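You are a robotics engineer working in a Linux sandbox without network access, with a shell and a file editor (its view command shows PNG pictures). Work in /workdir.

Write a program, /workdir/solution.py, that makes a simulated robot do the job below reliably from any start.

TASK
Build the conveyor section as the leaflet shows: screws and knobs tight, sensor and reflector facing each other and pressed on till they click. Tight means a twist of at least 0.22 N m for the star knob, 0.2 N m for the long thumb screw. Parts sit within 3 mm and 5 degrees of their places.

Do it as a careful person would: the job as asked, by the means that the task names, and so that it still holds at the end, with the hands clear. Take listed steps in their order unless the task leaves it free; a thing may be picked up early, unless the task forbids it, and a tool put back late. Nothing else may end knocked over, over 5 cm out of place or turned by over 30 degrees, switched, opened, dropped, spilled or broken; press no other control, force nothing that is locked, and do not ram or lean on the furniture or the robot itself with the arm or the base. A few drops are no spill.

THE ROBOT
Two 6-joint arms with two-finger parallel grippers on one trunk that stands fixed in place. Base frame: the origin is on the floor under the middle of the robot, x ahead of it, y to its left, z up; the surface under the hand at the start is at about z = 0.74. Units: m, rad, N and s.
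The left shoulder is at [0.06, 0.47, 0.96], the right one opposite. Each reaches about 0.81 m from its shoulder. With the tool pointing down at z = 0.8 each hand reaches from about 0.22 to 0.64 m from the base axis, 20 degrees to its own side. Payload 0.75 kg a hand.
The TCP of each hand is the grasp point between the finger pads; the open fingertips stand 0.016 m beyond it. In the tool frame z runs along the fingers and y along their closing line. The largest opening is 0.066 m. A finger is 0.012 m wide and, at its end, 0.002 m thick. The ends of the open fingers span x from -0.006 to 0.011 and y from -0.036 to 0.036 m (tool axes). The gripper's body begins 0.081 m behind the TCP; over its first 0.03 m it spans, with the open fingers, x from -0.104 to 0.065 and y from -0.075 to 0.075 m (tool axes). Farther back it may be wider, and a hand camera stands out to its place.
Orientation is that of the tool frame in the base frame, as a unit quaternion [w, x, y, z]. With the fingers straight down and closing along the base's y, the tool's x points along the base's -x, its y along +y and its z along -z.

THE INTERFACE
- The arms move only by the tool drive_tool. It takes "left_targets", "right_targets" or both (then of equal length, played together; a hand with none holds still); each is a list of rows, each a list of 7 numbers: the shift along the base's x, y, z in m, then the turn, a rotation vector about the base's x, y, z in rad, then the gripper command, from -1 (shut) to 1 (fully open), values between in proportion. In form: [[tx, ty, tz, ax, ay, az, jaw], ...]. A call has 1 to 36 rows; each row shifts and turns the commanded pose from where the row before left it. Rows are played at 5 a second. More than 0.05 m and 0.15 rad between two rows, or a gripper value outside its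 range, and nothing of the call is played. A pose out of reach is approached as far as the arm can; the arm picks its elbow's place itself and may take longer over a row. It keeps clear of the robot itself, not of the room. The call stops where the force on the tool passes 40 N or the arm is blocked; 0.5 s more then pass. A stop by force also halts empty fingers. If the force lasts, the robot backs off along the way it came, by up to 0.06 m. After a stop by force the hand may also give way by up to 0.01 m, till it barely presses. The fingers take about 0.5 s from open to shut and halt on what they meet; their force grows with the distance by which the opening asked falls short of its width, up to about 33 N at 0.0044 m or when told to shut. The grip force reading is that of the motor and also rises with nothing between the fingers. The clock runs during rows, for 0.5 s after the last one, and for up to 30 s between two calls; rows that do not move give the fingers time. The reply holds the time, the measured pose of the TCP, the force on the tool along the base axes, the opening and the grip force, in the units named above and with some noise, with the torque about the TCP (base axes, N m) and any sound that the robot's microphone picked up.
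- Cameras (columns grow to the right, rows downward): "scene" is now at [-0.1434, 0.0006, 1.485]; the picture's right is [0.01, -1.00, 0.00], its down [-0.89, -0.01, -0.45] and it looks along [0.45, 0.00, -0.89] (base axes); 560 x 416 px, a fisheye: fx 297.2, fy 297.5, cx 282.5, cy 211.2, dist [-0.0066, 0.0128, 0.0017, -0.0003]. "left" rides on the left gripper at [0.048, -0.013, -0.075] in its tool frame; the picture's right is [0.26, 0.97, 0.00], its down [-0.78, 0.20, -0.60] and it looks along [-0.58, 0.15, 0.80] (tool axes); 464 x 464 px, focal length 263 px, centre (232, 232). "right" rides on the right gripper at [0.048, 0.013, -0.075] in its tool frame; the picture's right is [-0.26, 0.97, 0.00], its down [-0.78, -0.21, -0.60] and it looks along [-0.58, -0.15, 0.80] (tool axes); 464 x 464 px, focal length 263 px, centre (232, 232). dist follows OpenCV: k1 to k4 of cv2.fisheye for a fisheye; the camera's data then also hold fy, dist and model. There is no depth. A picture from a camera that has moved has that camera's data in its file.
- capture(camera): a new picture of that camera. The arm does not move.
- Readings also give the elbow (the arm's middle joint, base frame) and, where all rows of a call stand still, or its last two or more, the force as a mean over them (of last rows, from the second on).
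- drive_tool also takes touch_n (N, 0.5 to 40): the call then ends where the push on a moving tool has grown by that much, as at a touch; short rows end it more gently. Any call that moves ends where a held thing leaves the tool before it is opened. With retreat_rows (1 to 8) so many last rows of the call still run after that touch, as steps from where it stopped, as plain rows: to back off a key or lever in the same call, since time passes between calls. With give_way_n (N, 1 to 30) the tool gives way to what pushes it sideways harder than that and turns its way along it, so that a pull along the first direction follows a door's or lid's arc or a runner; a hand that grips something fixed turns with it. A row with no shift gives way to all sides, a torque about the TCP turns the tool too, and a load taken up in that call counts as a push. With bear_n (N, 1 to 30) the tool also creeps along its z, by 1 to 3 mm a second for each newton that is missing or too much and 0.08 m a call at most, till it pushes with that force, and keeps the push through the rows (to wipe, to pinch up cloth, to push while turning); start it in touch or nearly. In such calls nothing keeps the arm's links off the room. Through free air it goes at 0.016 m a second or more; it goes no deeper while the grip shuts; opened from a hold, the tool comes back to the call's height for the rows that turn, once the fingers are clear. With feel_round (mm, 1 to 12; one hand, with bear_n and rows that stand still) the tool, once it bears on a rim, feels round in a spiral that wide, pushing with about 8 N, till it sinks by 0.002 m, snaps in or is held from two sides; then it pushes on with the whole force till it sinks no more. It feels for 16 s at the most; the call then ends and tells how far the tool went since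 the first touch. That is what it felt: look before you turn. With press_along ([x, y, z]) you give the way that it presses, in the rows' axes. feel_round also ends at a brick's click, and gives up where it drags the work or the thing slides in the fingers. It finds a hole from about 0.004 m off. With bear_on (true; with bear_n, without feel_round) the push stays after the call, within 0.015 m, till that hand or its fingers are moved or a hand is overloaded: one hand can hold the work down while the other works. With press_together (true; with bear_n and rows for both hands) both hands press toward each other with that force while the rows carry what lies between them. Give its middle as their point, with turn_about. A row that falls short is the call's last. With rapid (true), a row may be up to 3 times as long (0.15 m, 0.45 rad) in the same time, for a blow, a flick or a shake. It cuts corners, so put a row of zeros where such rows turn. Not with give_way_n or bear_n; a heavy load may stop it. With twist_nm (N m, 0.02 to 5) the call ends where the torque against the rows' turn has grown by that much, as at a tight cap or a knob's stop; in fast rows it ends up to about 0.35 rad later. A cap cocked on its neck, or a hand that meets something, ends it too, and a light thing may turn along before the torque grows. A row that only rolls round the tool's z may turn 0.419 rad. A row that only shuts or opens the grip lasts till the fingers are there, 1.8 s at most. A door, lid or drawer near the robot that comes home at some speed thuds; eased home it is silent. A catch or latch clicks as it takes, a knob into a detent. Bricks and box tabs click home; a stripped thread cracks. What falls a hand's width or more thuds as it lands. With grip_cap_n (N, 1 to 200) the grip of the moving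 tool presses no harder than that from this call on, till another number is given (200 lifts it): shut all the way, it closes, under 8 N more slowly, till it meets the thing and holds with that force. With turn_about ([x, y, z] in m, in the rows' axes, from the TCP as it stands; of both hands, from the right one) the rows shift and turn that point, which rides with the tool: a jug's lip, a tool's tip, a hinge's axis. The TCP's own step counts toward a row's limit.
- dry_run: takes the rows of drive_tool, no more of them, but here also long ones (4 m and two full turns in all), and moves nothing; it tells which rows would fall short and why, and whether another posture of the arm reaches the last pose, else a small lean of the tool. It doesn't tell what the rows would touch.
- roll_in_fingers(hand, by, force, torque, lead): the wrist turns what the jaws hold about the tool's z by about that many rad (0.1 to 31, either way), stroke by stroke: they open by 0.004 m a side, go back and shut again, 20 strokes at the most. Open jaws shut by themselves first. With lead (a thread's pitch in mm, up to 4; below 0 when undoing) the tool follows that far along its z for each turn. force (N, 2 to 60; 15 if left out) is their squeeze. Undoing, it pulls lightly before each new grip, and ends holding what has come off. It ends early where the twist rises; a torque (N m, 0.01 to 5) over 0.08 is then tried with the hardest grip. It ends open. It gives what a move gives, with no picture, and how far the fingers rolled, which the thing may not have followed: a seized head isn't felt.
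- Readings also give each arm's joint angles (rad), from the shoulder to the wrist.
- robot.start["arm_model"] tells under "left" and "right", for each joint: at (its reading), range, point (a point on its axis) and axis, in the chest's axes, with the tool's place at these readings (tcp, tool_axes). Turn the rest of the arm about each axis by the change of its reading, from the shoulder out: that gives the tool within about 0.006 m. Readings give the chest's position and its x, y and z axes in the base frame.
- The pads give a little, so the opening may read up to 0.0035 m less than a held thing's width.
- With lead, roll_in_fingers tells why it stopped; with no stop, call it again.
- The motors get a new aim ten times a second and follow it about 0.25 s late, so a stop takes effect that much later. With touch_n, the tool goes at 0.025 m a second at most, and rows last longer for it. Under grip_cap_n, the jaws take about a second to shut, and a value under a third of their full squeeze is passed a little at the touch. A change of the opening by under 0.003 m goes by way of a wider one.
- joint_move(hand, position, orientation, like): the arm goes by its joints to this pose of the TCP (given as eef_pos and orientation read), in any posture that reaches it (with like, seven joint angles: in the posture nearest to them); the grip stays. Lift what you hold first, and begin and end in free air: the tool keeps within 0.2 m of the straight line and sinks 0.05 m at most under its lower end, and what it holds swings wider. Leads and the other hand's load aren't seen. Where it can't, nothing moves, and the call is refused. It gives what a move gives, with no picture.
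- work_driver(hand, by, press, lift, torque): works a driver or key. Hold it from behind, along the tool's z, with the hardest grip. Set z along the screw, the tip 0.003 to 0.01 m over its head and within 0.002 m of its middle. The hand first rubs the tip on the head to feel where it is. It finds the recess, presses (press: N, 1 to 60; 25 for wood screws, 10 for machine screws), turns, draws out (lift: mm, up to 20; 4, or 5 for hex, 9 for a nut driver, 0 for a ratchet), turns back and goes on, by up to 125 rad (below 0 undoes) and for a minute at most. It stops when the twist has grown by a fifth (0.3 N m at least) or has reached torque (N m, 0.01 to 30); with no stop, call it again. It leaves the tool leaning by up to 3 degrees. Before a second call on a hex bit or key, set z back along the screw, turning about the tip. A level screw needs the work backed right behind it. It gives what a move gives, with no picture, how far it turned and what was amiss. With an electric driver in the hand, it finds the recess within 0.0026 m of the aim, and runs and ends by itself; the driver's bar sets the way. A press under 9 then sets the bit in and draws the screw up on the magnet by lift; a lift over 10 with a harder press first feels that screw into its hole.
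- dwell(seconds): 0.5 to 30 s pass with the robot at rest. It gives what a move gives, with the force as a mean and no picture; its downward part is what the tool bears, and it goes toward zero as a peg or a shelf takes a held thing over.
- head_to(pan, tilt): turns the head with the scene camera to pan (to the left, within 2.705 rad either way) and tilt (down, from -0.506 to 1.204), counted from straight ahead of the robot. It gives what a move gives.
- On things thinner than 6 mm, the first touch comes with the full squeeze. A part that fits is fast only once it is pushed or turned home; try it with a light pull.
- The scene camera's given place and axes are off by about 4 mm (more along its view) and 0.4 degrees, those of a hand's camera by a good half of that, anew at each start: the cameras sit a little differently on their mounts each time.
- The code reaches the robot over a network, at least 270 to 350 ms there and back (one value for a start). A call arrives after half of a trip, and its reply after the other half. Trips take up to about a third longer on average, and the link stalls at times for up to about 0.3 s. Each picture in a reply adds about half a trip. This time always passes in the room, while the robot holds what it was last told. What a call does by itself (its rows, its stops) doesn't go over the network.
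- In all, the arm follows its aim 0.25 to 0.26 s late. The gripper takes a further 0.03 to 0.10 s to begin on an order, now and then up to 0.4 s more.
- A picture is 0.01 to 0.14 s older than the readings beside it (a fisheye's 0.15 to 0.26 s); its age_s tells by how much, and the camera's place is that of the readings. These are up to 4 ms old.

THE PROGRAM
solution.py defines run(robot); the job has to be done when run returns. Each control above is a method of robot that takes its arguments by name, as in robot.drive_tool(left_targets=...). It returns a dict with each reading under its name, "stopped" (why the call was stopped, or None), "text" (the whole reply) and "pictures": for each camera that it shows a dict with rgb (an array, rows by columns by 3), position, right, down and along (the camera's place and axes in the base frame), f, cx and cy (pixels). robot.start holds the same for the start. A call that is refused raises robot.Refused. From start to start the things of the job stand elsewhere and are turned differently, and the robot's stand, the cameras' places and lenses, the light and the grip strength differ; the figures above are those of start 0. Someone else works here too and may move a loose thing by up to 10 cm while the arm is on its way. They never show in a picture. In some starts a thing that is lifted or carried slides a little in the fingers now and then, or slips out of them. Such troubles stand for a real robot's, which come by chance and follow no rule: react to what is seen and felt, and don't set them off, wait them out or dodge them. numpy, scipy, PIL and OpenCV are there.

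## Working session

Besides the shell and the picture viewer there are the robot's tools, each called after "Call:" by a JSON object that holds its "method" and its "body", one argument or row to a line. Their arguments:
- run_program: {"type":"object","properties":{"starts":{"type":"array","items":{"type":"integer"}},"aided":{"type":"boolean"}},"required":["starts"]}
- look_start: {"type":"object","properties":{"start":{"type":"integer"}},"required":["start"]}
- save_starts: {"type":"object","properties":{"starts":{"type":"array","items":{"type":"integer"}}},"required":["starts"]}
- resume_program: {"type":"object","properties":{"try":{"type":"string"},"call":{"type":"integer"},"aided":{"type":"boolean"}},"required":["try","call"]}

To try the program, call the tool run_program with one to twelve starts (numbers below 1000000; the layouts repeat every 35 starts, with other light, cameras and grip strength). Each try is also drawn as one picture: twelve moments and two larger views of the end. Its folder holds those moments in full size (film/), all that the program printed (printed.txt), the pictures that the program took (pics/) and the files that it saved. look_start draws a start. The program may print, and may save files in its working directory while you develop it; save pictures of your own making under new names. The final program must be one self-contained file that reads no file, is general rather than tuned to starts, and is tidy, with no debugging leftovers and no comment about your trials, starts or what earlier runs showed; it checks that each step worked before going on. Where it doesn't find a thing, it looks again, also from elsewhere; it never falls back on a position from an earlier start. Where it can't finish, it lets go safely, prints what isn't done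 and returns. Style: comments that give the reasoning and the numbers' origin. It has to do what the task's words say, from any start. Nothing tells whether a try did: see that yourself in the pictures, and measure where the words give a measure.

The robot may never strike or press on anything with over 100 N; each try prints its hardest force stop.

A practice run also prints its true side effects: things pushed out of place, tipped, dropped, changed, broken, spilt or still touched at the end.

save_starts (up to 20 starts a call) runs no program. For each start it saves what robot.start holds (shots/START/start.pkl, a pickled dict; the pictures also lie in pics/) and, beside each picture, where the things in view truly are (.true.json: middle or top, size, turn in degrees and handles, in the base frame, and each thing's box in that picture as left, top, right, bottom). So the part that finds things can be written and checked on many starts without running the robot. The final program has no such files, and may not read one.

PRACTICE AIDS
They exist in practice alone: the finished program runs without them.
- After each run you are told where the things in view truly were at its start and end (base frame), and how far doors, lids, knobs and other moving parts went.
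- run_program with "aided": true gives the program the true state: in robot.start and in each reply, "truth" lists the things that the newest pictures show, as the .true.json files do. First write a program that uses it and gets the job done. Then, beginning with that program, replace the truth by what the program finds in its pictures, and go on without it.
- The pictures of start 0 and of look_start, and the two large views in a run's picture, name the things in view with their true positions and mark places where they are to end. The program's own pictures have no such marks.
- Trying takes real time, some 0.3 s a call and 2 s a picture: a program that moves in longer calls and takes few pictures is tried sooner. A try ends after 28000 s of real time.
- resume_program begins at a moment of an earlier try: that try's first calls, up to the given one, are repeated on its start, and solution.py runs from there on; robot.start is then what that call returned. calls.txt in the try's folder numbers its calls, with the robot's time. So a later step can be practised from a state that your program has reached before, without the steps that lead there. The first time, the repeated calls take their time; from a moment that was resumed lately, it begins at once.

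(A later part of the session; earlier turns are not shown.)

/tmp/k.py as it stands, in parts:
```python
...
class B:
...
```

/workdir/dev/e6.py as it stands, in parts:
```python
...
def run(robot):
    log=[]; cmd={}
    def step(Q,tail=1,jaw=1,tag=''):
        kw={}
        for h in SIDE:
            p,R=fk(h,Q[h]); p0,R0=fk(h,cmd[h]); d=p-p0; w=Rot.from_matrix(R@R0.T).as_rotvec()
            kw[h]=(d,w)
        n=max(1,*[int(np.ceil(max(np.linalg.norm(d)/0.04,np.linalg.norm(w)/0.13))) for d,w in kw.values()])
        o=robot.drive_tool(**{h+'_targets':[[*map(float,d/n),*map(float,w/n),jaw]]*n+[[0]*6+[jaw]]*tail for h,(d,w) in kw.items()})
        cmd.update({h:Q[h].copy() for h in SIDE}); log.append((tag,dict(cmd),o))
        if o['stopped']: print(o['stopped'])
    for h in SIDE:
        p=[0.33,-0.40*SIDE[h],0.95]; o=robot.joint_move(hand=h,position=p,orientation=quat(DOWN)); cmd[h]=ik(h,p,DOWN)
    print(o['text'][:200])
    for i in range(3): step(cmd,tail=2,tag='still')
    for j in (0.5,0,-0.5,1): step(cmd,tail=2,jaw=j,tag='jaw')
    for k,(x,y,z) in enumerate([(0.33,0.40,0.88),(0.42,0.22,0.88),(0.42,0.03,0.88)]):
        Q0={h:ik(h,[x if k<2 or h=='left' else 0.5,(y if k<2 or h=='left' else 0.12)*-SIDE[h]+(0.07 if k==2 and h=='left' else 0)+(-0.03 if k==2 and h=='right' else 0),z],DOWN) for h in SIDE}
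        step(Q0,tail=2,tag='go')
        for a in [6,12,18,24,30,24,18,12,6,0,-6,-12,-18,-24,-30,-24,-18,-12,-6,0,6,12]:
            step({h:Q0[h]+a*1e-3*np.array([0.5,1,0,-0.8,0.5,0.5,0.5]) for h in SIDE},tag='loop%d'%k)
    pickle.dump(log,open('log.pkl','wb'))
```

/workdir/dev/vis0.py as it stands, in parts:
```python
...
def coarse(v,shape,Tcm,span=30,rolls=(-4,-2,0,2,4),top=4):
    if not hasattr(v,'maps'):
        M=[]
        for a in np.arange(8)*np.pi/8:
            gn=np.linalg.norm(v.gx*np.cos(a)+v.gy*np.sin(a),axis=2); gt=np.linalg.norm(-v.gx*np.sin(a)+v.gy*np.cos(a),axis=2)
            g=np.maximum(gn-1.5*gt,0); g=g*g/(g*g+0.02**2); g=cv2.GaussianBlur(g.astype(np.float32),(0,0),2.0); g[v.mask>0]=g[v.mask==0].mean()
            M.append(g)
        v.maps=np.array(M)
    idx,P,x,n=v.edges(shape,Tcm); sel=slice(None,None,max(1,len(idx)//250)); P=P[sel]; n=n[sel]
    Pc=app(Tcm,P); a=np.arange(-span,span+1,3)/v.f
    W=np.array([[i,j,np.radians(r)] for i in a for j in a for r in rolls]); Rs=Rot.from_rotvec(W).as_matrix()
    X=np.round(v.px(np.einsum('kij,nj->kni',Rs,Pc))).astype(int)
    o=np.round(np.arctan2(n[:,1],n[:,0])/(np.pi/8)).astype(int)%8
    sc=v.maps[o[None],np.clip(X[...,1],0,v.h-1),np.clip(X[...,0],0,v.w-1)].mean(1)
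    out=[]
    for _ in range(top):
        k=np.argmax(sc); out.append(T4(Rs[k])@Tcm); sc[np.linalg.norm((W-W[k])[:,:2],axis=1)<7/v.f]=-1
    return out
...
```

```bash
cd /workdir; mkdir -p src; cat > src/p1_math.py <<'E'
import math

import cv2
import numpy as np
from scipy.spatial.transform import Rotation

MM = 0.001
DEG = math.pi / 180
TABLE = 0.74  # height of the bench, from the robot's description
EX, EY, EZ = np.eye(3)


# ---------------------------------------------------------------- geometry
# Poses are 4 x 4 matrices in the base frame unless their name says otherwise.

def rot(vector):
    return Rotation.from_rotvec(vector).as_matrix()


def rotvec(matrix):
    return Rotation.from_matrix(matrix).as_rotvec()


def pose(R=np.eye(3), p=(0, 0, 0)):
    T = np.eye(4)
    T[:3, :3], T[:3, 3] = R, p
    return T


def flat(x, y, yaw=0.0, z=TABLE):
    return pose(rot(EZ * yaw), (x, y, z))


def at(x=0, y=0, z=0, R=np.eye(3)):
    """A pose given in millimetres."""
    return pose(R, np.array([x, y, z]) * MM)


def inv(T):
    return pose(T[:3, :3].T, -T[:3, :3].T @ T[:3, 3])


def carry(T, points):
    return np.asarray(points) @ T[:3, :3].T + T[:3, 3]


def shifted(T, step):
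    return pose(T[:3, :3], T[:3, 3] + step)


def nudged(T, d):
    """T shifted by d[:3] and turned about its own origin by d[3:], both in base axes."""
    return pose(rot(d[3:]) @ T[:3, :3], T[:3, 3] + d[:3])


def gap(A, B):
    """The nudge that takes B to A."""
    return np.r_[A[:3, 3] - B[:3, 3], rotvec(A[:3, :3] @ B[:3, :3].T)]


def norm(v):
    return float(np.linalg.norm(v))


def unit(v):
    v = np.asarray(v, float)
    return v / np.maximum(np.linalg.norm(v, axis=-1, keepdims=True), 1e-12)


def heading(T):
    return math.atan2(T[1, 0], T[0, 0])


def wrap(angle):
    return (angle + math.pi) % (2 * math.pi) - math.pi


def angle_between(a, b):
    return math.acos(np.clip(unit(a) @ unit(b), -1, 1))


# ---------------------------------------------------------------- arm kinematics
# Link lengths and joint ranges are those of robot.start["arm_model"]. Joint angles
# here are six, and all count the same way round on both arms.

SIGN = {"left": 1, "right": -1}
UPPER_ARM, ELBOW_OFFSET, FOREARM, HAND = 0.3, 0.0595, 0.3, 0.1997
JOINT_LOW = np.array([-3.05, -1.81, 0.04, -3.05, -1.83, -3.05])
JOINT_HIGH = np.array([3.05, 1.22, 3.10, 3.05, 2.19, 3.05])
DOWN = np.diag([-1.0, 1.0, -1.0])


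def shoulder(side):
    return np.array([0.06, 0.47 * SIGN[side], 0.96])


def forward(side, q):
    """The tool's pose at joint angles q, and its Jacobian."""
    links = ((2, (0, 0, 0)), (1, (ELBOW_OFFSET, 0, UPPER_ARM)), (1, (0, 0, FOREARM)),
             (2, (0, 0, 0)), (1, (0, 0, 0)), (2, (0, 0, HAND)))
    R, p, points, axes = np.eye(3), shoulder(side), [], []
    for angle, (axis, link) in zip(q, links):
        points.append(p)
        axes.append(R[:, axis])
        c, s = math.cos(angle), math.sin(angle)
        R = R @ ([[c, -s, 0], [s, c, 0], [0, 0, 1]] if axis == 2 else [[c, 0, s], [0, 1, 0], [-s, 0, c]])
        p = p + R @ link
    return pose(R, p), np.vstack([np.cross(axes, p - np.array(points)).T, np.transpose(axes)])


def stretch(side, T):
    """Distance from shoulder to wrist; the straight arm has 0.606 m."""
    return norm(T[:3, 3] - HAND * T[:3, 2] - shoulder(side))


def inverse(side, T):
    """Joint angles for a tool pose with the elbow up; past its reach the arm is left nearly straight."""
    w = T[:3, 3] - HAND * T[:3, 2] - shoulder(side)
    upper, offset = math.hypot(ELBOW_OFFSET, UPPER_ARM), math.atan2(ELBOW_OFFSET, UPPER_ARM)
    bend = math.acos(np.clip((w @ w - upper ** 2 - FOREARM ** 2) / (2 * upper * FOREARM), -1, 0.998))
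    swing = math.atan2(w[1], w[0])
    pitch = (math.atan2(math.hypot(w[0], w[1]), w[2]) - offset
             - math.atan2(FOREARM * math.sin(bend), upper + FOREARM * math.cos(bend)))
    W = (rot(EZ * swing) @ rot(EY * (pitch + bend + offset))).T @ T[:3, :3]
    return np.array([swing, pitch, bend + offset, math.atan2(W[1, 2], W[0, 2]),
                     math.acos(np.clip(W[2, 2], -1, 1)), math.atan2(W[2, 1], -W[2, 0])])

E
cat > src/p2_vision.py <<'E'

# ---------------------------------------------------------------- pictures and outlines

class Shape:
    """A thing's outline for edge matching, and the solids that can hide it. Sizes go in as mm."""

    def __init__(self, spacing):
        self.spacing = spacing
        self.points, self.tangents = np.zeros((0, 3)), np.zeros((0, 3))
        self.boxes, self.rods = [], []

    def path(self, *corners):
        for a, b in zip(np.array(corners[:-1], float), np.array(corners[1:], float)):
            count = max(1, round(norm(b - a) / self.spacing))
            along = (np.arange(count)[:, None] + 0.5) / count
            self.points = np.vstack([self.points, (a + (b - a) * along) * MM])
            self.tangents = np.vstack([self.tangents, np.tile(unit(b - a), (count, 1))])

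    def ring(self, centre, radius, axis=2):
        count = max(10, round(2 * math.pi * radius / self.spacing))
        turn = np.arange(count + 1) * 2 * math.pi / count
        circle = np.c_[np.cos(turn), np.sin(turn), 0 * turn] * radius / math.cos(math.pi / count)
        for a, b in zip(np.roll(circle, axis + 1, 1)[:-1] + centre, np.roll(circle, axis + 1, 1)[1:] + centre):
            self.points = np.vstack([self.points, (a + b) / 2 * MM])
            self.tangents = np.vstack([self.tangents, unit(b - a)])

    def box(self, a, b, edges=False):
        low, high = np.minimum(a, b), np.maximum(a, b)
        self.boxes.append((low * MM, high * MM))
        if edges:
            around = [(low[0], low[1]), (high[0], low[1]), (high[0], high[1]), (low[0], high[1])]
            for z in (low[2], high[2]):
                self.path(*[(*c, z) for c in around + around[:1]])
            for c in around:
                self.path((*c, low[2]), (*c, high[2]))

    def rod(self, start, length, radius, axis=2, rims=(), outline=True):
        """A cylinder along one of the thing's axes; rims names the ends (0, 1) that show as edges."""
        count = max(2, round(length / self.spacing)) if outline else 0
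        self.rods.append((np.array(start) * MM, length * MM, radius * MM, axis, count))
        for end in rims:
            self.ring(np.array(start) + np.eye(3)[axis] * length * end, radius, axis)

    def outline(self, eye):
        """Edge points with their tangents; a cylinder's two side lines depend on the eye's place."""
        points, tangents = [self.points], [self.tangents]
        for start, length, radius, axis, count in self.rods:
            along = np.eye(3)[axis]
            out = eye - start - along * (eye - start)[axis]
            cos = min(radius / max(norm(out), 1e-9), 1.0)
            line = start + np.outer((np.arange(count) + 0.5) / max(count, 1) * length, along)
            for side in (-1, 1):
                sideways = side * math.sqrt(1 - cos ** 2) * np.cross(along, unit(out))
                points.append(line + radius * (cos * unit(out) + sideways))
                tangents.append(np.tile(along, (count, 1)))
        return np.vstack(points), np.vstack(tangents)

    def hides(self, points, eye, grow=-0.4 * MM):
        """Which points have one of the solids between them and the eye."""
        ray = eye - points
        ray = np.where(np.abs(ray) < 1e-9, 1e-9, ray)
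        hidden = np.zeros(len(points), bool)
        if self.boxes:
            low, high = np.array(self.boxes).transpose(1, 0, 2)
            t0 = (low - grow - points[:, None]) / ray[:, None]
            t1 = (high + grow - points[:, None]) / ray[:, None]
            hidden |= (np.minimum(t0, t1).max(2).clip(0) < np.maximum(t0, t1).min(2).clip(None, 1)).any(1)
        for start, length, radius, axis, _ in self.rods:
            o, d = np.roll(points - start, -axis - 1, 1), np.roll(ray, -axis - 1, 1)
            a, b = (d[:, :2] ** 2).sum(1), (o[:, :2] * d[:, :2]).sum(1)
            root = np.sqrt((b ** 2 - a * ((o[:, :2] ** 2).sum(1) - (radius + grow) ** 2)).clip(0))
            t0, t1 = (-grow - o[:, 2]) / d[:, 2], (length + grow - o[:, 2]) / d[:, 2]
            enter = np.maximum((-b - root) / a, np.minimum(t0, t1)).clip(0)
            hidden |= enter < np.minimum((-b + root) / a, np.maximum(t0, t1)).clip(None, 1)
        return hidden


class View:
    """One picture with its camera's pose T (columns: right, down, along)."""

    EDGE = 0.02  # the slope of sqrt(brightness) per pixel at which an edge counts half

    def __init__(self, picture):
        self.rgb = np.asarray(picture["rgb"])
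        self.focal = np.array([picture["f"], picture.get("fy", picture["f"])])
        self.centre = np.array([picture["cx"], picture["cy"]]) - 0.5
        self.fisheye = picture.get("dist")
        u, _, v = np.linalg.svd(np.c_[picture["right"], picture["down"], picture["along"]])
        self.T = pose(u @ v, picture["position"])
        self.blind = np.zeros(self.rgb.shape[:2], np.uint8)  # pixels that the fingers cover
        self.screens = []  # (shape, pose) of things known to stand in the view
        # Scaled to a like brightness, and the root evens out the grain of dark and bright parts.
        level = np.percentile(self.rgb[::4, ::4].max(2), 75)
        smooth = cv2.GaussianBlur(np.sqrt(self.rgb.astype(np.float32) * (0.6 / max(level, 30)) + 0.01), (0, 0), 0.7)
        self.gx = cv2.Sobel(smooth, -1, 1, 0, scale=1 / 8)
        self.gy = cv2.Sobel(smooth, -1, 0, 1, scale=1 / 8)
        self.maps = None

    def pixels(self, points):
        P = carry(inv(self.T), points)
        if self.fisheye is None:
            return P[..., :2] / np.maximum(P[..., 2:], 1e-3) * self.focal + self.centre
        radius = np.maximum(np.linalg.norm(P[..., :2], axis=-1, keepdims=True), 1e-9)
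        angle = np.arctan2(radius, P[..., 2:])
        bent = angle * np.polyval([*self.fisheye[::-1], 1], angle ** 2)
        return P[..., :2] / radius * bent * self.focal + self.centre

    def sees(self, pixels):
        i = np.round(pixels).astype(int)
        ok = (i >= 2).all(-1) & (i < np.array(self.blind.shape[::-1]) - 2).all(-1)
        ok[ok] = self.blind[i[ok][:, 1], i[ok][:, 0]] == 0
        return ok

    def normals(self, points, tangents):
        along = unit(self.pixels(points + 1e-4 * tangents) - self.pixels(points))
        return np.stack([-along[..., 1], along[..., 0]], -1)

    def edges(self, shape, T):
        """The visible edge points of a shape at pose T, and their tangents."""
        eye = carry(inv(T), self.T[:3, 3])
        local, tangents = shape.outline(eye)
        points = carry(T, local)
        keep = np.flatnonzero(self.sees(self.pixels(points)))
        keep = keep[~shape.hides(local[keep], eye)]
        for other, where in self.screens:
            if other is not shape or norm(where[:3, 3] - T[:3, 3]) > 0.015:
                back = inv(where)
                keep = keep[~other.hides(carry(back, points[keep]), carry(back, self.T[:3, 3]), grow=0.5 * MM)]
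        return points[keep], tangents[keep] @ T[:3, :3].T

    def match(self, pixels, normals, reach):
        """For each point the offset along its normal to the likeliest parallel edge, and that edge's weight."""
        steps = np.arange(-reach - 1, reach + 1.01, 0.5)
        along = np.c_[normals[:, 1], -normals[:, 0]]
        gx = gy = 0
        for k in (-1.2, 0, 1.2):
            where = ((pixels + k * along)[:, None] + normals[:, None] * steps[:, None]).astype(np.float32)
            gx = gx + cv2.remap(self.gx, where, None, cv2.INTER_LINEAR) / 3
            gy = gy + cv2.remap(self.gy, where, None, cv2.INTER_LINEAR) / 3
        across, beside = (np.linalg.norm(gx * d[:, 0, None, None] + gy * d[:, 1, None, None], axis=2)
                          for d in (normals, along))
        g = (across - beside).clip(0)
        mid = g[:, 1:-1]
        weight = mid ** 2 / (mid ** 2 + self.EDGE ** 2) * (mid > g[:, :-2]) * (mid >= g[:, 2:])
        k = np.argmax(weight * np.exp(-0.5 * (steps[1:-1] / (0.6 * reach)) ** 2), 1)
        row = np.arange(len(pixels))
        a, b, c = g[row, k], g[row, k + 1], g[row, k + 2]
        peak = 0.25 * (a - c) / np.minimum(a - 2 * b + c, -1e-9)
        return steps[k + 1] + peak * (weight[row, k] > 0), weight[row, k]

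    def agreement(self, points, tangents):
        """Mean edge strength under each of several outlines (first axis); quick and blurred, for searching."""
        if self.maps is None:
            self.maps = []
            for turn in np.arange(8) * math.pi / 8:
                c, s = math.cos(turn), math.sin(turn)
                g = (np.linalg.norm(self.gx * c + self.gy * s, axis=2)
                     - 1.5 * np.linalg.norm(self.gy * c - self.gx * s, axis=2)).clip(0)
                self.maps.append(cv2.GaussianBlur(g * g / (g * g + self.EDGE ** 2), (0, 0), 1.6))
            self.maps = np.array(self.maps)
        middle = len(points) // 2
        normals = self.normals(points[middle], tangents)
        bins = np.round(np.arctan2(normals[:, 1], normals[:, 0]) / (math.pi / 8)).astype(int) % 8
        pixels = self.pixels(points)
        seen = self.sees(pixels)
        i = np.round(pixels).astype(int) * seen[..., None]
        return np.where(seen, self.maps[bins, i[..., 1], i[..., 0]], 0.08).mean(1)


class Fit:
    """A pose found by edge matching. score is the share of the outline that met an edge,
    count the number of visible outline points, and sureness the inverse covariance of a nudge."""

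    def __init__(self, T, score=0.0, count=0, sureness=np.zeros((6, 6))):
        self.T, self.score, self.count, self.sureness = T, score, count, sureness


def spread(shift_mm, turn_deg, axes=np.eye(3)):
    """Inverse covariance of a nudge with these deviations along and about the given axes."""
    W = np.zeros((6, 6))
    W[:3, :3] = axes @ np.diag(1 / (np.ones(3) * shift_mm * MM) ** 2) @ axes.T
    W[3:, 3:] = axes @ np.diag(1 / (np.ones(3) * turn_deg * DEG) ** 2) @ axes.T
    return W


def robust_step(J, offsets, weights, reach, prior, pull):
    """Weighted least squares that discounts stray matches. Neighbouring points err alike,
    so each counts as if it were only good to the search reach."""
    step = np.zeros(J.shape[1])
    for _ in range(4):
        w = weights / (1 + ((offsets - J @ step) / (0.4 * reach)) ** 2) / reach ** 2
        step = np.linalg.solve((J.T * w) @ J + prior, (J.T * w) @ offsets + prior @ pull)
    score = np.mean(weights * np.exp(-0.5 * ((offsets - J @ step) / 0.8) ** 2))
    return step, float(score), (J.T * w) @ J


def fit(view, shape, T, prior, expected=None, reaches=(6, 4, 3, 2, 1.5, 1.5)):
    """Pulls a shape from pose T onto the picture's edges, held to the expected pose by the prior."""
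    expected = T if expected is None else expected
    for reach in reaches:
        points, tangents = view.edges(shape, T)
        if len(points) < 12:
            return Fit(T)
        pixels, normals = view.pixels(points), view.normals(points, tangents)
        offsets, weights = view.match(pixels, normals, reach)
        J = np.stack([((view.pixels(points + 1e-5 * e) - pixels) * normals).sum(1) / 1e-5 for e in np.eye(3)], 1)
        J = np.c_[J, np.cross(points - T[:3, 3], J)]
        step, score, sureness = robust_step(J, offsets, weights, reach, prior, gap(expected, T))
        T = nudged(T, step)
    return Fit(T, score, len(points), sureness)


def search(view, shape, T, span, turns, keep=4):
    """The likeliest poses among T slid up to span over the table and turned about the vertical."""
    step = 2.5 * norm(T[:3, 3] - view.T[:3, 3]) / view.focal[0]  # the edge maps are that many pixels wide
    grid = np.arange(-math.ceil(span / step), math.ceil(span / step) + 1) * step
    slides = np.array([(x, y, 0) for x in grid for y in grid])
    found = []
    for turn in turns:
        turned = nudged(T, np.r_[0, 0, 0, EZ * turn])
        points, tangents = view.edges(shape, turned)
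        if len(points) >= 12:
            some = slice(None, None, 1 + len(points) // 160)
            scores = view.agreement(points[some] + slides[:, None], tangents[some])
            for _ in range(keep):
                k = np.argmax(scores)
                found.append((scores[k], turn, slides[k], shifted(turned, slides[k])))
                scores[np.linalg.norm(slides - slides[k], axis=1) < 2.5 * step] = -1
    size = np.ptp(shape.points, axis=0).max() / 2
    chosen = []
    for _, turn, slide, where in sorted(found, key=lambda f: -f[0]):
        if len(chosen) < keep and all(norm(slide - s) + abs(wrap(turn - t)) * size > 2.4 * step for t, s, _ in chosen):
            chosen.append((turn, slide, where))
    return [where for _, _, where in chosen]


def search_aim(view, shape, T, keep=6):
    """The likeliest poses if the camera is aimed up to 7 degrees otherwise than it reads."""
    points, tangents = view.edges(shape, T)
    if len(points) < 12:
        return []
    some, eye = slice(None, None, 1 + len(points) // 250), view.T[:3, 3]
    grid = np.arange(-32, 33, 2.5) / view.focal[0]
    turns = np.array([(a, b, c * DEG) for a in grid for b in grid for c in (-6, -4, -2, 0, 2, 4, 6)])
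    Rs = rot(turns @ view.T[:3, :3].T)
    scores = view.agreement(np.einsum("kij,nj->kni", Rs, points[some] - eye) + eye, tangents[some])
    found = []
    for _ in range(keep):
        k = np.argmax(scores)
        found.append(pose(Rs[k], eye - Rs[k] @ eye) @ T)
        scores[np.linalg.norm((turns - turns[k])[:, :2], axis=1) < 7 / view.focal[0]] = -1
    return found

E
```

```text
(no output)
```

```bash
cd /workdir; cat > src/p3_parts.py <<'E'

# ---------------------------------------------------------------- the parts
# Sizes (mm) were measured by fitting these outlines to close hand-camera pictures.

SLOTS = [-148 + 50 * k for k in range(6)]  # along the frame, whose x points to the end plate
WALL_Y, WALL_TOP, AXLE_Z = 77, 56, 45.3
GUIDE_PIN, STUD, SENSOR_PIN = -123, -23, 77
STUD_TOP, SENSOR_PIN_TOP = 88, 90
PLATE_TOP, HOLE_X, HOLE_Y = 42, 157, 36


def frame_shape():
    s = Shape(5)
    for m in (-1, 1):
        inner, outer, back = m * 65.8, m * 88, m * 80  # a wall's two faces, and the back of its slots
        s.box((-173, inner, 7.5), (173, outer, 41.3))
        s.box((-173, back, 39), (127, outer, WALL_TOP))
        s.path((173, outer, 7.5), (-173, outer, 7.5), (-173, outer, WALL_TOP), (127, outer, WALL_TOP),
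               (127, outer, 41.3), (173, outer, 41.3), (173, outer, 7.5))
        s.path((127, inner, 7.5), (-173, inner, 7.5), (-173, inner, WALL_TOP), (-173, outer, WALL_TOP))
        s.path((127, inner, 41.3), (127, inner, WALL_TOP), (127, outer, WALL_TOP))
        ends = [-173] + [x + e * 7.5 for x in SLOTS for e in (-1, 1)] + [127]
        for a, b in zip(ends[::2], ends[1::2]):
            s.path((a, inner, WALL_TOP), (b, inner, WALL_TOP))
            s.box((a, inner, 39), (b, outer, WALL_TOP))
            s.box((max(a - 2.8, -173), inner, 39), (min(b + 2.8, 127), outer, 52))
        for x in SLOTS:
            s.path((x - 7.5, back, WALL_TOP), (x + 7.5, back, WALL_TOP))
            s.path((x - 4.7, inner, 41.3), (x + 4.7, inner, 41.3))
            for e in (-1, 1):
                s.path((x + e * 7.5, back, WALL_TOP), (x + e * 7.5, inner, WALL_TOP),
                       (x + e * 4.7, inner, 52), (x + e * 4.7, inner, 41.3))
                s.path((x + e * 4.7, inner, 52), (x + e * 4.7, back, 52))
        for x, top, radius in ((GUIDE_PIN, 76.5, 3.75), (STUD, STUD_TOP, 3.6), (SENSOR_PIN, SENSOR_PIN_TOP, 3.75)):
            s.rod((x, m * WALL_Y, WALL_TOP), top - WALL_TOP - 0.8, radius)
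            s.ring((x, m * WALL_Y, top - 0.5), radius - 0.3)
        s.ring((HOLE_X, m * HOLE_Y, PLATE_TOP), 4)
    for x in (-155, -23):  # cross members
        s.box((x - 12, -66, 9), (x + 12, 66, 25.5))
        for e in (-12, 12):
            for z in (9, 25.5):
                s.path((x + e, -66, z), (x + e, 66, z))
    s.box((127, -67, 9), (173, 67, PLATE_TOP))
    s.path((127, -66, PLATE_TOP), (127, 66, PLATE_TOP))
    s.path((173, -88, PLATE_TOP), (173, 88, PLATE_TOP))
    return s


def roller_shape(half=60, radius=14, axle=4, end=78):
    s = Shape(3)
    s.rod((-half, 0, 0), 2 * half, radius, axis=0, rims=(0, 1))
    s.rod((-end, 0, 0), end - half, axle, axis=0, rims=(0,))
    s.rod((half, 0, 0), end - half, axle, axis=0, rims=(1,))
    return s


def rail_shape(half=146, width=11, height=22, hole=4.5):
    s = Shape(4)
    s.box((-half, -width, 0), (half, width, height), edges=True)
    for x in (-100, 0, 100):
        s.ring((x, 0, height), hole)
    return s


def stop_shape(front=-26, wall=-20, back=11, base=6, half=56, top=44, hole=4.5, pad=-29, low=8, high=34, side=50):
    """The end stop, with its origin under the middle between its holes and its bumper toward -x."""
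    s = Shape(3)
    profile = [(front, 0), (front, top), (wall, top), (wall, base), (back, base), (back, 0)]
    s.box((front, -half, 0), (wall, half, top))
    s.box((front, -half, 0), (back, half, base))
    s.box((pad, -side, low), (front + 1, side, high))
    for m in (-1, 1):
        s.path(*[(x, m * half, z) for x, z in profile + profile[:1]])
        s.ring((0, m * HOLE_Y, base), hole)
    for x, z in profile:
        s.path((x, -half, z), (x, half, z))
    for x in (front, pad):
        s.path((x, -side, low), (x, side, low), (x, side, high), (x, -side, high), (x, -side, low))
    return s


def screw_shape(thread=15, neck=57, length=71, core=3.9, shank=7, head=13):
    """The thumb screw, standing on its tip."""
    s = Shape(2)
    s.rod((0, 0, 0), thread, core, rims=(0,))
    s.rod((0, 0, thread), neck - thread, shank, rims=(0,))
    s.rod((0, 0, neck), length - neck, head, rims=(0, 1))
    return s


def knob_shape(hub=8, under=14, rim=22, mean=15.5, lobe=2.5, top=25, eye=5.5):
    """The star knob, with one of its five lobes toward x."""
    s = Shape(2)
    s.rod((0, 0, 0), under, hub, rims=(0,))
    turn = np.linspace(0, 2 * math.pi, 51)
    star = (mean + lobe * np.cos(5 * turn))[:, None] * np.c_[np.cos(turn), np.sin(turn)]
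    for z in (under, rim):
        s.path(*[(x, y, z) for x, y in star])
    s.rod((0, 0, under), rim - under, mean - lobe - 0.3, outline=False)
    for k in range(5):
        s.rod((*(mean + lobe - 6) * unit(star[10 * k]), under), rim - under, 5.9, outline=False)
    s.ring((0, 0, top), eye)
    return s


def eye_shape(socket=8, under=14, half=10, wide=10, top=40, tip=8, tail=-6, wing=7):
    """The light sensor or its reflector, facing x like the white arrow on its top."""
    s = Shape(2)
    s.rod((0, 0, 0), under, socket, rims=(0,))
    s.box((-half, -wide, under), (half, wide, top), edges=True)
    s.path((tip, 0, top), (tail, wing, top), (tail, -wing, top), (tip, 0, top))
    return s


FRAME = frame_shape()

E
cat > src/p4_robot.py <<'E'

# ---------------------------------------------------------------- the arms

OPEN = 0.066


class Trouble(Exception):
    """A step has failed; its caller tries again or reports it."""


def finger_lines(width):
    """The straight edges of both fingers in the tool frame, fitted to hand-camera pictures at six openings."""
    s = Shape(3)
    for m in (-1, 1):
        y = width / MM / 2 + 0.12
        s.path((8.3, m * y, 15.9), (-1.9, m * y, 15.9), (-25.3, m * (y + 6.4), -50))
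        s.path((8.3, m * (y + 1), 15.9), (15.25, m * (y + 17.5), -20))
    return s


def finger_solids(width):
    """Corner points (tool frame) of each finger's wedge and of the block that carries it."""
    wedge = [(8.3, 0, 15.9), (-1.9, 0, 15.9), (8.3, 1, 15.9), (-30, 7.7, -63), (21, 31, -50), (21, 5, -50), (-30, 40, -63)]
    block = [(x, y, z) for y in (6, 48) for x, z in ((19, -42), (26, -48), (31, -54), (32, -60), (20, -64), (-5, -64))]
    return [(np.array(corners) * MM + (0, width / 2, 0)) * (1, m, 1) for m in (-1, 1) for corners in (wedge, block)]


class Arm:
    """One arm. Its joints read a few degrees off, sag and stick; this class takes and gives true poses."""

    def __init__(self, rig, side):
        self.rig, self.side = rig, side
        self.offset = np.zeros(6)  # true joint angles less their readings
        m = SIGN[side]
        self.told_mount = at(47.7, -12.67 * m, -75.25, rot(EZ * (90 - 14.866 * m) * DEG) @ rot(EX * -36.664 * DEG))
        self.mount = self.told_mount  # the camera's true pose in the tool frame
        self.aim = None  # the joint angles that the commanded pose stands for
        self.jaw = 1.0
        self.holding = None  # (shape, pose in the tool frame)
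        self.trim = np.zeros((6, 2))  # per joint: corrections to the modelled sag and friction
        self.trim_spread = np.tile(np.diag([4e-3, 2e-3]) ** 2, (6, 1, 1))

    # -- what is read

    def reading(self, name):
        return np.array(self.rig.last[f"{self.side}_{name}"], float)

    def told_joints(self):
        """Joint readings, sharpened with the TCP reading, which has one more decimal."""
        m = -SIGN[self.side]
        q = self.reading("joint angles")[[0, 1, 3, 4, 5, 6]] * (m, 1, 1, m, 1, m)
        T, J = forward(self.side, q)
        w, x, y, z = self.reading("orientation")
        told = pose(Rotation.from_quat([x, y, z, w]).as_matrix(), self.reading("eef_pos"))
        scale = np.repeat([1 / 5e-5, 1 / 6e-4], 3)
        A = np.vstack([J * scale[:, None], np.eye(6) / 4e-4])
        return q + np.linalg.lstsq(A, np.r_[gap(told, T) * scale, np.zeros(6)], rcond=None)[0]

    def joints(self):
        return self.told_joints() + self.offset

    def tool(self):
        return forward(self.side, self.joints())[0]

    def width(self):
        return float(self.reading("gripper_width"))

    def look(self):
        view = View(self.rig.robot.capture(camera=self.side)["pictures"][self.side])
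        view.told_joints = inverse(self.side, view.T @ inv(self.told_mount))
        view.side, view.width = self.side, self.width()
        self.place_view(view)
        for solid in finger_solids(view.width):
            corners = view.pixels(carry(view.tool, solid)).clip(-2000, 2500)
            cv2.fillConvexPoly(view.blind, cv2.convexHull(corners.astype(np.int32)), 1)
        view.blind = cv2.dilate(view.blind, np.ones((7, 7), np.uint8))
        return view

    def place_view(self, view):
        view.tool = forward(self.side, view.told_joints + self.offset)[0]
        view.T = view.tool @ self.mount

    def find_mount(self, view):
        """Finds how the camera sits on the hand from where the fingers appear in its picture."""
        lines, blind = finger_lines(view.width), view.blind
        view.blind, view.T = np.zeros_like(blind), self.told_mount
        grid = np.arange(-3, 3.1, 0.75) * MM
        slides = np.array([(x, y, z) for x in grid for y in grid for z in grid[::2] * 1.3])
        best = slides[np.argmax(view.agreement(lines.points + slides[:, None], lines.tangents))]
        eye = self.told_mount[:3, 3]
        lines.points = lines.points - eye  # so that the fit turns about the camera
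        found = fit(view, lines, pose(p=eye + best), spread(1.7, 0.2), pose(p=eye), (5, 3, 2, 1.5, 1.0, 1.0))
        if found.score > 0.5:
            self.mount = inv(found.T @ pose(p=-eye)) @ self.told_mount
        view.blind = blind
        self.place_view(view)
        return found.score > 0.5

    # -- moving

    def lag(self, q, way):
        """How far the aim must lie beyond q for the joints to get there going this way (-1 to 1 each).
        Sag and friction are from slow to-and-fro moves at three reaches."""
        T = forward(self.side, q)[0]
        out = norm((T[:3, 3] - 0.12 * T[:3, 2] - shoulder(self.side))[:2])
        sag = np.array([0, -0.041 * out, -0.0085, 0, 0, 0])
        friction = np.array([0.002 + 0.007 * out, 0.029 * out, 0.0085, 0.0015, 0.001, 0.0035])
        return sag + self.trim[:, 0] + way * (friction + self.trim[:, 1])

    def learn_lag(self, before, way):
        """A Kalman step on the trims from where the joints came to rest in free air."""
        q = self.told_joints()
        way = np.where(np.abs(q - before) > 0.002, np.where(np.abs(way) == 1, way, np.sign(q - before)), way)
        surprise = self.aim - q - self.lag(q + self.offset, way)
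        self.trim_spread += np.diag([0.7e-3, 0.2e-3]) ** 2
        for j in np.flatnonzero(np.abs(way) == 1):
            h = np.array([1, way[j]])
            gain = self.trim_spread[j] @ h / (h @ self.trim_spread[j] @ h + 0.003 ** 2)
            self.trim[j] += gain * np.clip(surprise[j], -0.02, 0.02)
            self.trim_spread[j] -= np.outer(gain, h @ self.trim_spread[j])

    def reset_aim(self, q=None):
        """In free air: makes the commanded pose known again, by a joint move to about where the arm is."""
        q = self.joints() if q is None else q
        self.aim = q - self.offset + self.lag(q, 0)
        T = forward(self.side, self.aim)[0]
        x, y, z, w = Rotation.from_matrix(T[:3, :3]).as_quat()
        m = -SIGN[self.side]
        like = np.insert(self.aim * (m, 1, 1, m, 1, m), 2, 0)
        self.rig.call("joint_move", hand=self.side, position=T[:3, 3].tolist(), orientation=[w, x, y, z],
                      like=like.tolist())

    def rows(self, path):
        """Rows that lead through these true joint angles, with sag and friction allowed for."""
        rows, last, way = [], self.joints(), np.zeros(6)
        for q in path:
            # A joint that need not move is aimed at the middle of its friction, where it stays put.
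            moving = np.abs(q - last) > 0.0012
            way = np.where(moving, np.sign(q - last), way)
            last = np.where(moving, q, last)
            aim = q - self.offset + self.lag(q, way)
            step = gap(forward(self.side, aim)[0], forward(self.side, self.aim)[0])
            count = math.ceil(max(norm(step[:3]) / 0.049, norm(step[3:]) / 0.147, 1))
            rows += [[*(step / count).tolist(), self.jaw]] * count
            self.aim = aim
        return rows, way

    def play(self, rows, **options):
        """Plays rows and tells why they were stopped, if they were."""
        for k in range(0, len(rows), 36):
            stopped = self.rig.call("drive_tool", **{self.side + "_targets": rows[k:k + 36]}, **options)["stopped"]
            if stopped:
                self.aim = self.told_joints()
                return stopped
        return None

    def follow(self, path, free=True, **options):
        before = self.told_joints()
        rows, way = self.rows(path)
        stopped = self.play(rows, **options)
        if free and not stopped:
            self.learn_lag(before, way)
        return stopped

    def line(self, start, goal, speed):
        """Joint angles along a straight line of the tool, easing in and out."""
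        d = gap(goal, start)
        count = math.ceil(max(norm(d[:3]) / (speed * 0.2), norm(d[3:]) / 0.1, 1))
        return [inverse(self.side, nudged(start, d * s)) for s in ease(count)]

    def move(self, goal, speed=0.12, **options):
        return self.follow(self.line(self.tool(), goal, speed), **options)

    def settle(self, goal, within=0.8 * MM, tries=4):
        """Corrects a short way until the TCP reads close to the goal."""
        for _ in range(tries):
            error = gap(goal, self.tool())
            if norm(error[:3]) < within and norm(error[3:]) < 0.5 * DEG:
                break
            self.move(goal)

    def travel(self, goal, height):
        """Up to a clear height, across by the joints (which cannot leave their ranges), and down."""
        start = self.tool()
        over = [shifted(T, EZ * max(height - T[2, 3], 0)) for T in (start, goal)]
        path = self.line(start, over[0], 0.15) if over[0][2, 3] - start[2, 3] > 0.003 else []
        a, b = (inverse(self.side, T) for T in over)
        count = math.ceil(max(norm(over[1][:3, 3] - over[0][:3, 3]) / 0.04, np.abs(b - a).max() / 0.125, 1))
        for s in ease(count):
            q = a + (b - a) * s
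            T = forward(self.side, q)[0]
            short = over[0][2, 3] * (1 - s) + over[1][2, 3] * s - T[2, 3]
            path.append(inverse(self.side, shifted(T, EZ * short)) if short > 0 else q)
        if over[1][2, 3] - goal[2, 3] > 0.003:
            path += self.line(over[1], goal, 0.15)
        stopped = self.follow(path)
        if stopped:
            raise Trouble(f"the {self.side} arm was stopped on its way ({stopped})")

    def grip(self, width, **options):
        self.jaw = float(np.clip(2 * width / OPEN - 1, -1, 1))
        self.play([[0] * 6 + [self.jaw]], **options)
        return self.width()


def ease(count):
    """Shares of a move at the end of each row: full rows in the middle, shorter ones at both ends."""
    steps = np.ones(count) if count < 3 else np.r_[0.5, np.ones(count - 1), 0.4, 0.1]
    return np.cumsum(steps) / steps.sum()


class Rig:
    """Both arms, and a Kalman filter over their joint offsets and the frame's place on the table."""

    def __init__(self, robot):
        self.robot, self.last = robot, robot.start
        self.arms = {side: Arm(self, side) for side in SIGN}
        self.frame = None
        self.doubt = np.diag(np.r_[np.full(12, 3 * DEG), 0.01, 0.01, 0.03] ** 2)

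    def call(self, name, **arguments):
        self.last = getattr(self.robot, name)(**arguments)
        return self.last

    def loosen_frame(self, shift, turn):
        self.doubt[12:, 12:] += np.diag([shift, shift, turn]) ** 2

    def frame_effects(self, view):
        """How the filter's unknowns would nudge the frame as this view sees it, and the rest that they
        do not explain (about 0.4 mm and 0.08 degrees of the camera's pose)."""
        tool, J = forward(view.side, view.told_joints + self.arms[view.side].offset)
        lever = np.eye(6)
        lever[:3, 3:] = np.cross(np.eye(3), self.frame[:3, 3] - tool[:3, 3]).T
        H, k = np.zeros((6, 15)), 0 if view.side == "left" else 6
        H[:, k:k + 6] = -lever @ J
        H[[0, 1, 5], [12, 13, 14]] = 1
        return H, lever @ np.linalg.inv(spread(0.4, 0.08)) @ lever.T

    def frame_prior(self, view):
        H, rest = self.frame_effects(view)
        return np.linalg.inv(H @ self.doubt @ H.T + rest)

    def absorb(self, view, found):
        """An iterated Kalman update with one sighting of the frame."""
        seen, arm = inv(view.T) @ found.T, self.arms[view.side]
        total = np.zeros(15)
        for _ in range(4):
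            H, rest = self.frame_effects(view)
            W = found.sureness @ np.linalg.inv(np.eye(6) + rest @ found.sureness)
            after = np.linalg.inv(np.linalg.inv(self.doubt) + H.T @ W @ H)
            step = after @ H.T @ W @ (gap(view.T @ seen, self.frame) + H @ total) - total
            total += step
            self.arms["left"].offset += step[:6]
            self.arms["right"].offset += step[6:12]
            self.frame = nudged(self.frame, np.r_[step[12:14], 0, 0, 0, step[14]])
            arm.place_view(view)
        self.doubt = (after + after.T) / 2

E
cat > dev/dbg.py <<'E'

# ======== development only
import pickle, os, time
np.set_printoptions(precision=2, suppress=True, linewidth=170)
LOGF=open('log.txt','w') if os.getcwd()!='/workdir' else None
def say(*a):
    s=' '.join(str(x) for x in a)
    if LOGF: LOGF.write(s+'\n'); LOGF.flush()
    else: print(s)
def mmdeg(d): return np.round(np.r_[d[:3]*1000,np.degrees(d[3:])],1)
def draw(view,items,sc=2,blind=True):
    im=cv2.resize(np.ascontiguousarray(view.rgb[...,::-1]),None,fx=sc,fy=sc,interpolation=cv2.INTER_CUBIC)
    if blind:
        cs,_=cv2.findContours(cv2.resize(view.blind,None,fx=sc,fy=sc,interpolation=cv2.INTER_NEAREST),cv2.RETR_LIST,cv2.CHAIN_APPROX_SIMPLE); cv2.drawContours(im,cs,-1,(255,0,255),1)
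    for (shape,T),col in zip(items,[(0,0,255),(0,255,0),(255,128,0),(0,255,255)]*9):
        for p in view.pixels(view.edges(shape,T)[0]): cv2.circle(im,tuple(np.round((p+0.5)*sc-0.5).astype(int).tolist()),1,col,-1)
    return im
def truth(rd,name): return [t for t in rd['truth'] if t['name']==name]
def keep(view,**kw):
    d=dict(rgb=view.rgb,T=view.T.copy(),focal=view.focal,centre=view.centre,fisheye=view.fisheye,blind=view.blind.copy(),**{k:getattr(view,k) for k in ('told_joints','side','width','tool') if hasattr(view,k)}); d.update(kw); return d
def unkeep(d):
    T=d['T']; v=View(dict(rgb=d['rgb'],f=d['focal'][0],fy=d['focal'][1],cx=d['centre'][0]+.5,cy=d['centre'][1]+.5,dist=d['fisheye'],right=T[:3,0],down=T[:3,1],along=T[:3,2],position=T[:3,3]))
    v.blind=d['blind'].copy()
    for k in ('told_joints','side','width','tool'):
        if k in d: setattr(v,k,d[k])
    return v
E
sed -n 1,40p dev/e4.py
```

```text
def run(robot):
    b=B(robot); rng=np.random.default_rng(int(robot.start['left_eef_pos'][0]*1e4))
    fr=[t for t in robot.start['truth'] if t['name']=='conveyor frame'][0]
    c=np.array(fr['centre'])
    b.move('right',[0.30,-0.45,1.05],DOWN)
    b.move('left',[0.30,0.45,1.05],DOWN)
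    robot.head_to(pan=0.0,tilt=0.85)
    b.log.append((b.last,robot.capture(camera='scene')))
    for h in ['left','right']:
        n=0
        while n<9:
            az=rng.uniform(-70,70)+SIDE[h]*35
            R=rv([rng.uniform(-.4,.4),rng.uniform(-.4,.3),0])@Rz(np.radians(az))@DOWN
            p=np.array([rng.uniform(0.25,0.6),rng.uniform(-0.4,0.5),rng.uniform(0.88,0.98)])
            q=ik(h,p,R)
            if q is None or reach(h,p,R)>0.595 or abs(q[4])>1 or q[5]>2.1 or q[5]<0.5 or abs(q[6])>2.5 or reach(h,p,R)<0.3: continue
            cam=p+R@[0.048,0.013*SIDE[h],-0.075]
            d=R.T@(c-cam); dist=np.linalg.norm(d); d/=dist
            if dist>0.33 or d@np.array([-0.2,-0.1*SIDE[h],0.97])<0.93: continue
            b.move(h,p,R,tail=2)
            b.log.append((b.last,robot.capture(camera=h))); n+=1
        b.move(h,[0.30,-0.45*SIDE[h],1.05],DOWN)
    b.save()
```

```bash
cd /workdir; cat > src/p5_see.py <<'E'

# ---------------------------------------------------------------- looking

def azimuth(side, point):
    out = np.asarray(point) - shoulder(side)
    return math.atan2(out[1], out[0])


def viewpoint(arm, point, distance, yaw=0.0, lean=0.0, tip=0.0):
    """A tool pose that shows the point above the fingers in the picture. The tool leans away
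    from the shoulder at least by lean, and further if it cannot reach otherwise."""
    for lean in np.arange(lean, 60 * DEG, 3 * DEG):
        R = rot(EZ * azimuth(arm.side, point)) @ rot(EY * -lean) @ rot(EX * tip) @ rot(EZ * yaw) @ DOWN
        sight = unit([-0.27, 0.1 * SIGN[arm.side], 1])
        T = pose(R, point - R @ (sight * distance + arm.mount[:3, 3]))
        if stretch(arm.side, T) < 0.585:
            break
    return T


def park(arm):
    arm.travel(pose(rot(EZ * 0.5 * SIGN[arm.side]) @ DOWN, (0.3, 0.6 * SIGN[arm.side], 1.0)), 1.0)


def sight_frame(rig, view):
    """Finds the frame in a hand picture and feeds it to the filter; tells whether it was found."""
    prior = rig.frame_prior(view)
    deviation = np.sqrt(np.diag(np.linalg.inv(prior)))
    if deviation[3:5].max() > 0.7 * DEG:
        starts = search_aim(view, FRAME, rig.frame)
    elif deviation[:2].max() > 2.5 * MM:
        starts = search(view, FRAME, rig.frame, 2.5 * deviation[:2].max(), np.linspace(-2.5, 2.5, 9) * deviation[5])
    else:
        starts = [rig.frame]
    fits = [fit(view, FRAME, T, prior, rig.frame, (8, 6, 4, 3, 2, 1.5, 1.5)) for T in starts]
    found = max(fits, key=lambda f: f.score, default=Fit(None))
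    rig.note("frame", view, found)
    if found.score < 0.48 or found.count < 80:  # true fits score 0.53 to 0.85, false ones under 0.45
        return False
    rig.absorb(view, found)
    return True


def calibrate(rig, arm):
    """Looks at the frame from several sides, which shows how far each joint reads off."""
    good = 0
    for yaw, lean, tip, distance in ((0, 15, 0, 0.32), (-55, 25, 15, 0.27), (55, 5, -15, 0.27), (0, 0, 0, 0.22),
                                     (30, 25, 0, 0.3), (-30, 10, 0, 0.3), (0, 30, 0, 0.35)):
        centre = carry(rig.frame, (0, 0, 0.04))
        arm.travel(viewpoint(arm, centre, distance, yaw * DEG, lean * DEG, tip * DEG), 0.9)
        view = arm.look()
        if arm.mount is arm.told_mount:
            arm.find_mount(view)
        good += sight_frame(rig, view)
        if good == 4:
            return
    raise Trouble(f"the {arm.side} hand camera could not make out the frame")

E
cat > dev/x1.py <<'E'
def note(self,what,view,found):
    say('%6.1f'%self.last['t'],what,view.side,'score %.2f n %d'%(found.score,found.count),None if found.T is None else mmdeg(gap(found.T,self.frame)))
    SAVE.append(keep(view,what=what,found=found.T))
Rig.note=note; SAVE=[]
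def run(robot):
    rig=Rig(robot); L,R=rig.arms['left'],rig.arms['right']; st=robot.start
    t=truth(st,'conveyor frame')[0]; rig.frame=flat(t['centre'][0]+0.004,t['centre'][1]-0.004,(t['yaw']+1)*DEG)
    try:
        for a in (L,R): a.reset_aim(); park(a)
        robot.head_to(pan=0.0,tilt=0.85); SAVE.append(keep(View(robot.capture(camera='scene')['pictures']['scene']),what='scene'))
        for a in (L,R):
            calibrate(rig,a); say(a.side,np.degrees(a.offset),mmdeg(gap(a.mount,a.told_mount)),'frame',rig.frame[:2,3]*1000,np.degrees(heading(rig.frame)),t['centre'],t['yaw'])
            names=['short steel roller','guide rail'] if a is L else ['end stop','star knob','long thumb screw','light sensor','reflector']
            for n in names:
                c=min(truth(st,n),key=lambda o:norm(np.array(o['centre'])-shoulder(a.side)-[0.3,0,0])); big=n in('short steel roller','guide rail','end stop')
                for yaw,lean,tip,d in ((0,0,0,0.2),(-70,25,25,0.18),(70,25,-25,0.18)):
                    T=viewpoint(a,np.array(c['centre']),d+0.03*big,yaw*DEG,lean*DEG,tip*DEG); a.travel(T,0.88); e0=gap(T,a.tool()); a.settle(T); say('  move',mmdeg(e0),mmdeg(gap(T,a.tool())),a.trim[:3].ravel()*1000)
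                    SAVE.append(keep(a.look(),what=n,truth=c))
            park(a)
    finally:
        pickle.dump(SAVE,open('log.pkl','wb'))
E
cat > mk.sh <<'E'
#!/bin/bash
# mk.sh out extra...
out=$1; shift
cat /workdir/src/p*.py /workdir/dev/dbg.py "$@" > $out
E
chmod +x mk.sh; ./mk.sh solution.py dev/x1.py; python3 - <<'E'
import sys; sys.path.insert(0,'/workdir')
from solution import *
st=pickle.load(open('shots/3/start.pkl','rb'))
class Rb:
    start=st
    def capture(s,camera): return st
rig=Rig(Rb()); ims=[]
for a in rig.arms.values():
    v=a.look(); print(a.told_joints()-v.told_joints, a.find_mount(v), mmdeg(gap(a.mount,a.told_mount)))
L=pickle.load(open('runs/008_start0/log.pkl','rb')); a=rig.arms['left']
for k,e in enumerate([e for e in L if isinstance(e[1],str) and e[1]=='pic'][:6]):
    st['pictures']['left']=e[2]; st['left_gripper_width']=e[3]; v=a.look()
    if k==0: a.find_mount(v); v=a.look(); print(mmdeg(gap(a.mount,a.told_mount)))
    if k in(0,3,5): ims.append(draw(v,[],1))
cv2.imwrite('dev/m.png',np.hstack(ims))
E
```

```text
[-0.  0. -0. -0. -0. -0.] True [ 0.6  0.3 -0.7  0.1  0.  -0.1]
[ 0.    0.01 -0.01 -0.    0.   -0.  ] True [ 1.4 -2.3 -3.9 -0.1 -0.   0. ]
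[-0.7 -1.9 -0.6  0.1 -0.  -0.1]
```

View /workdir/dev/m.png

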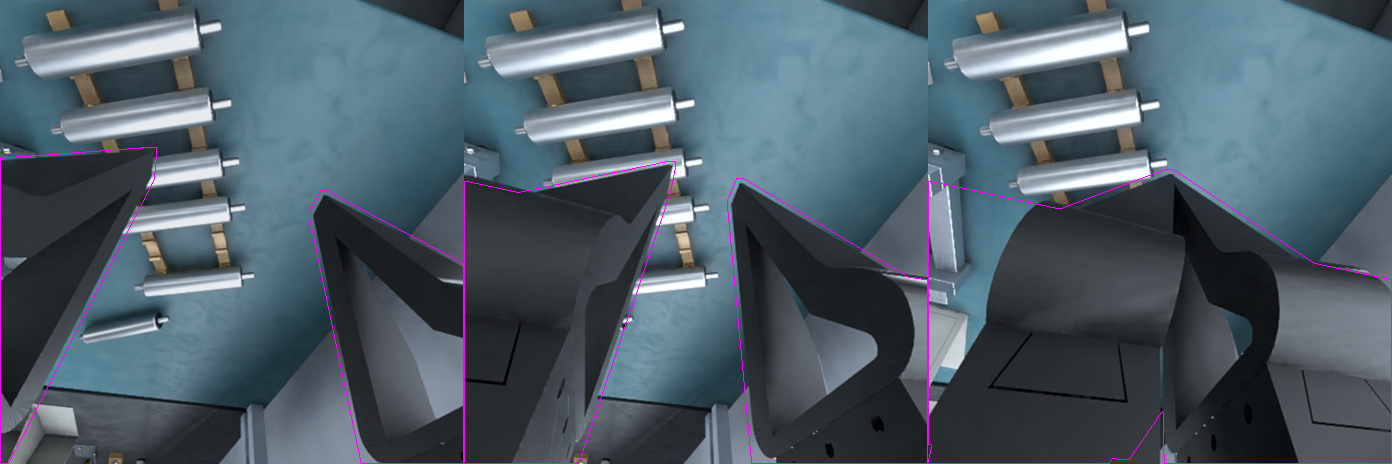

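```bash
cd /workdir; sed -i 's/((19, -42), (26, -48), (31, -54), (32, -60), (20, -64), (-5, -64))/((20, -41), (28, -47), (33, -54), (33, -60), (20, -66), (-12, -70))/' src/p4_robot.py; ./mk.sh solution.py dev/x1.py
```

```text
(no output)
```

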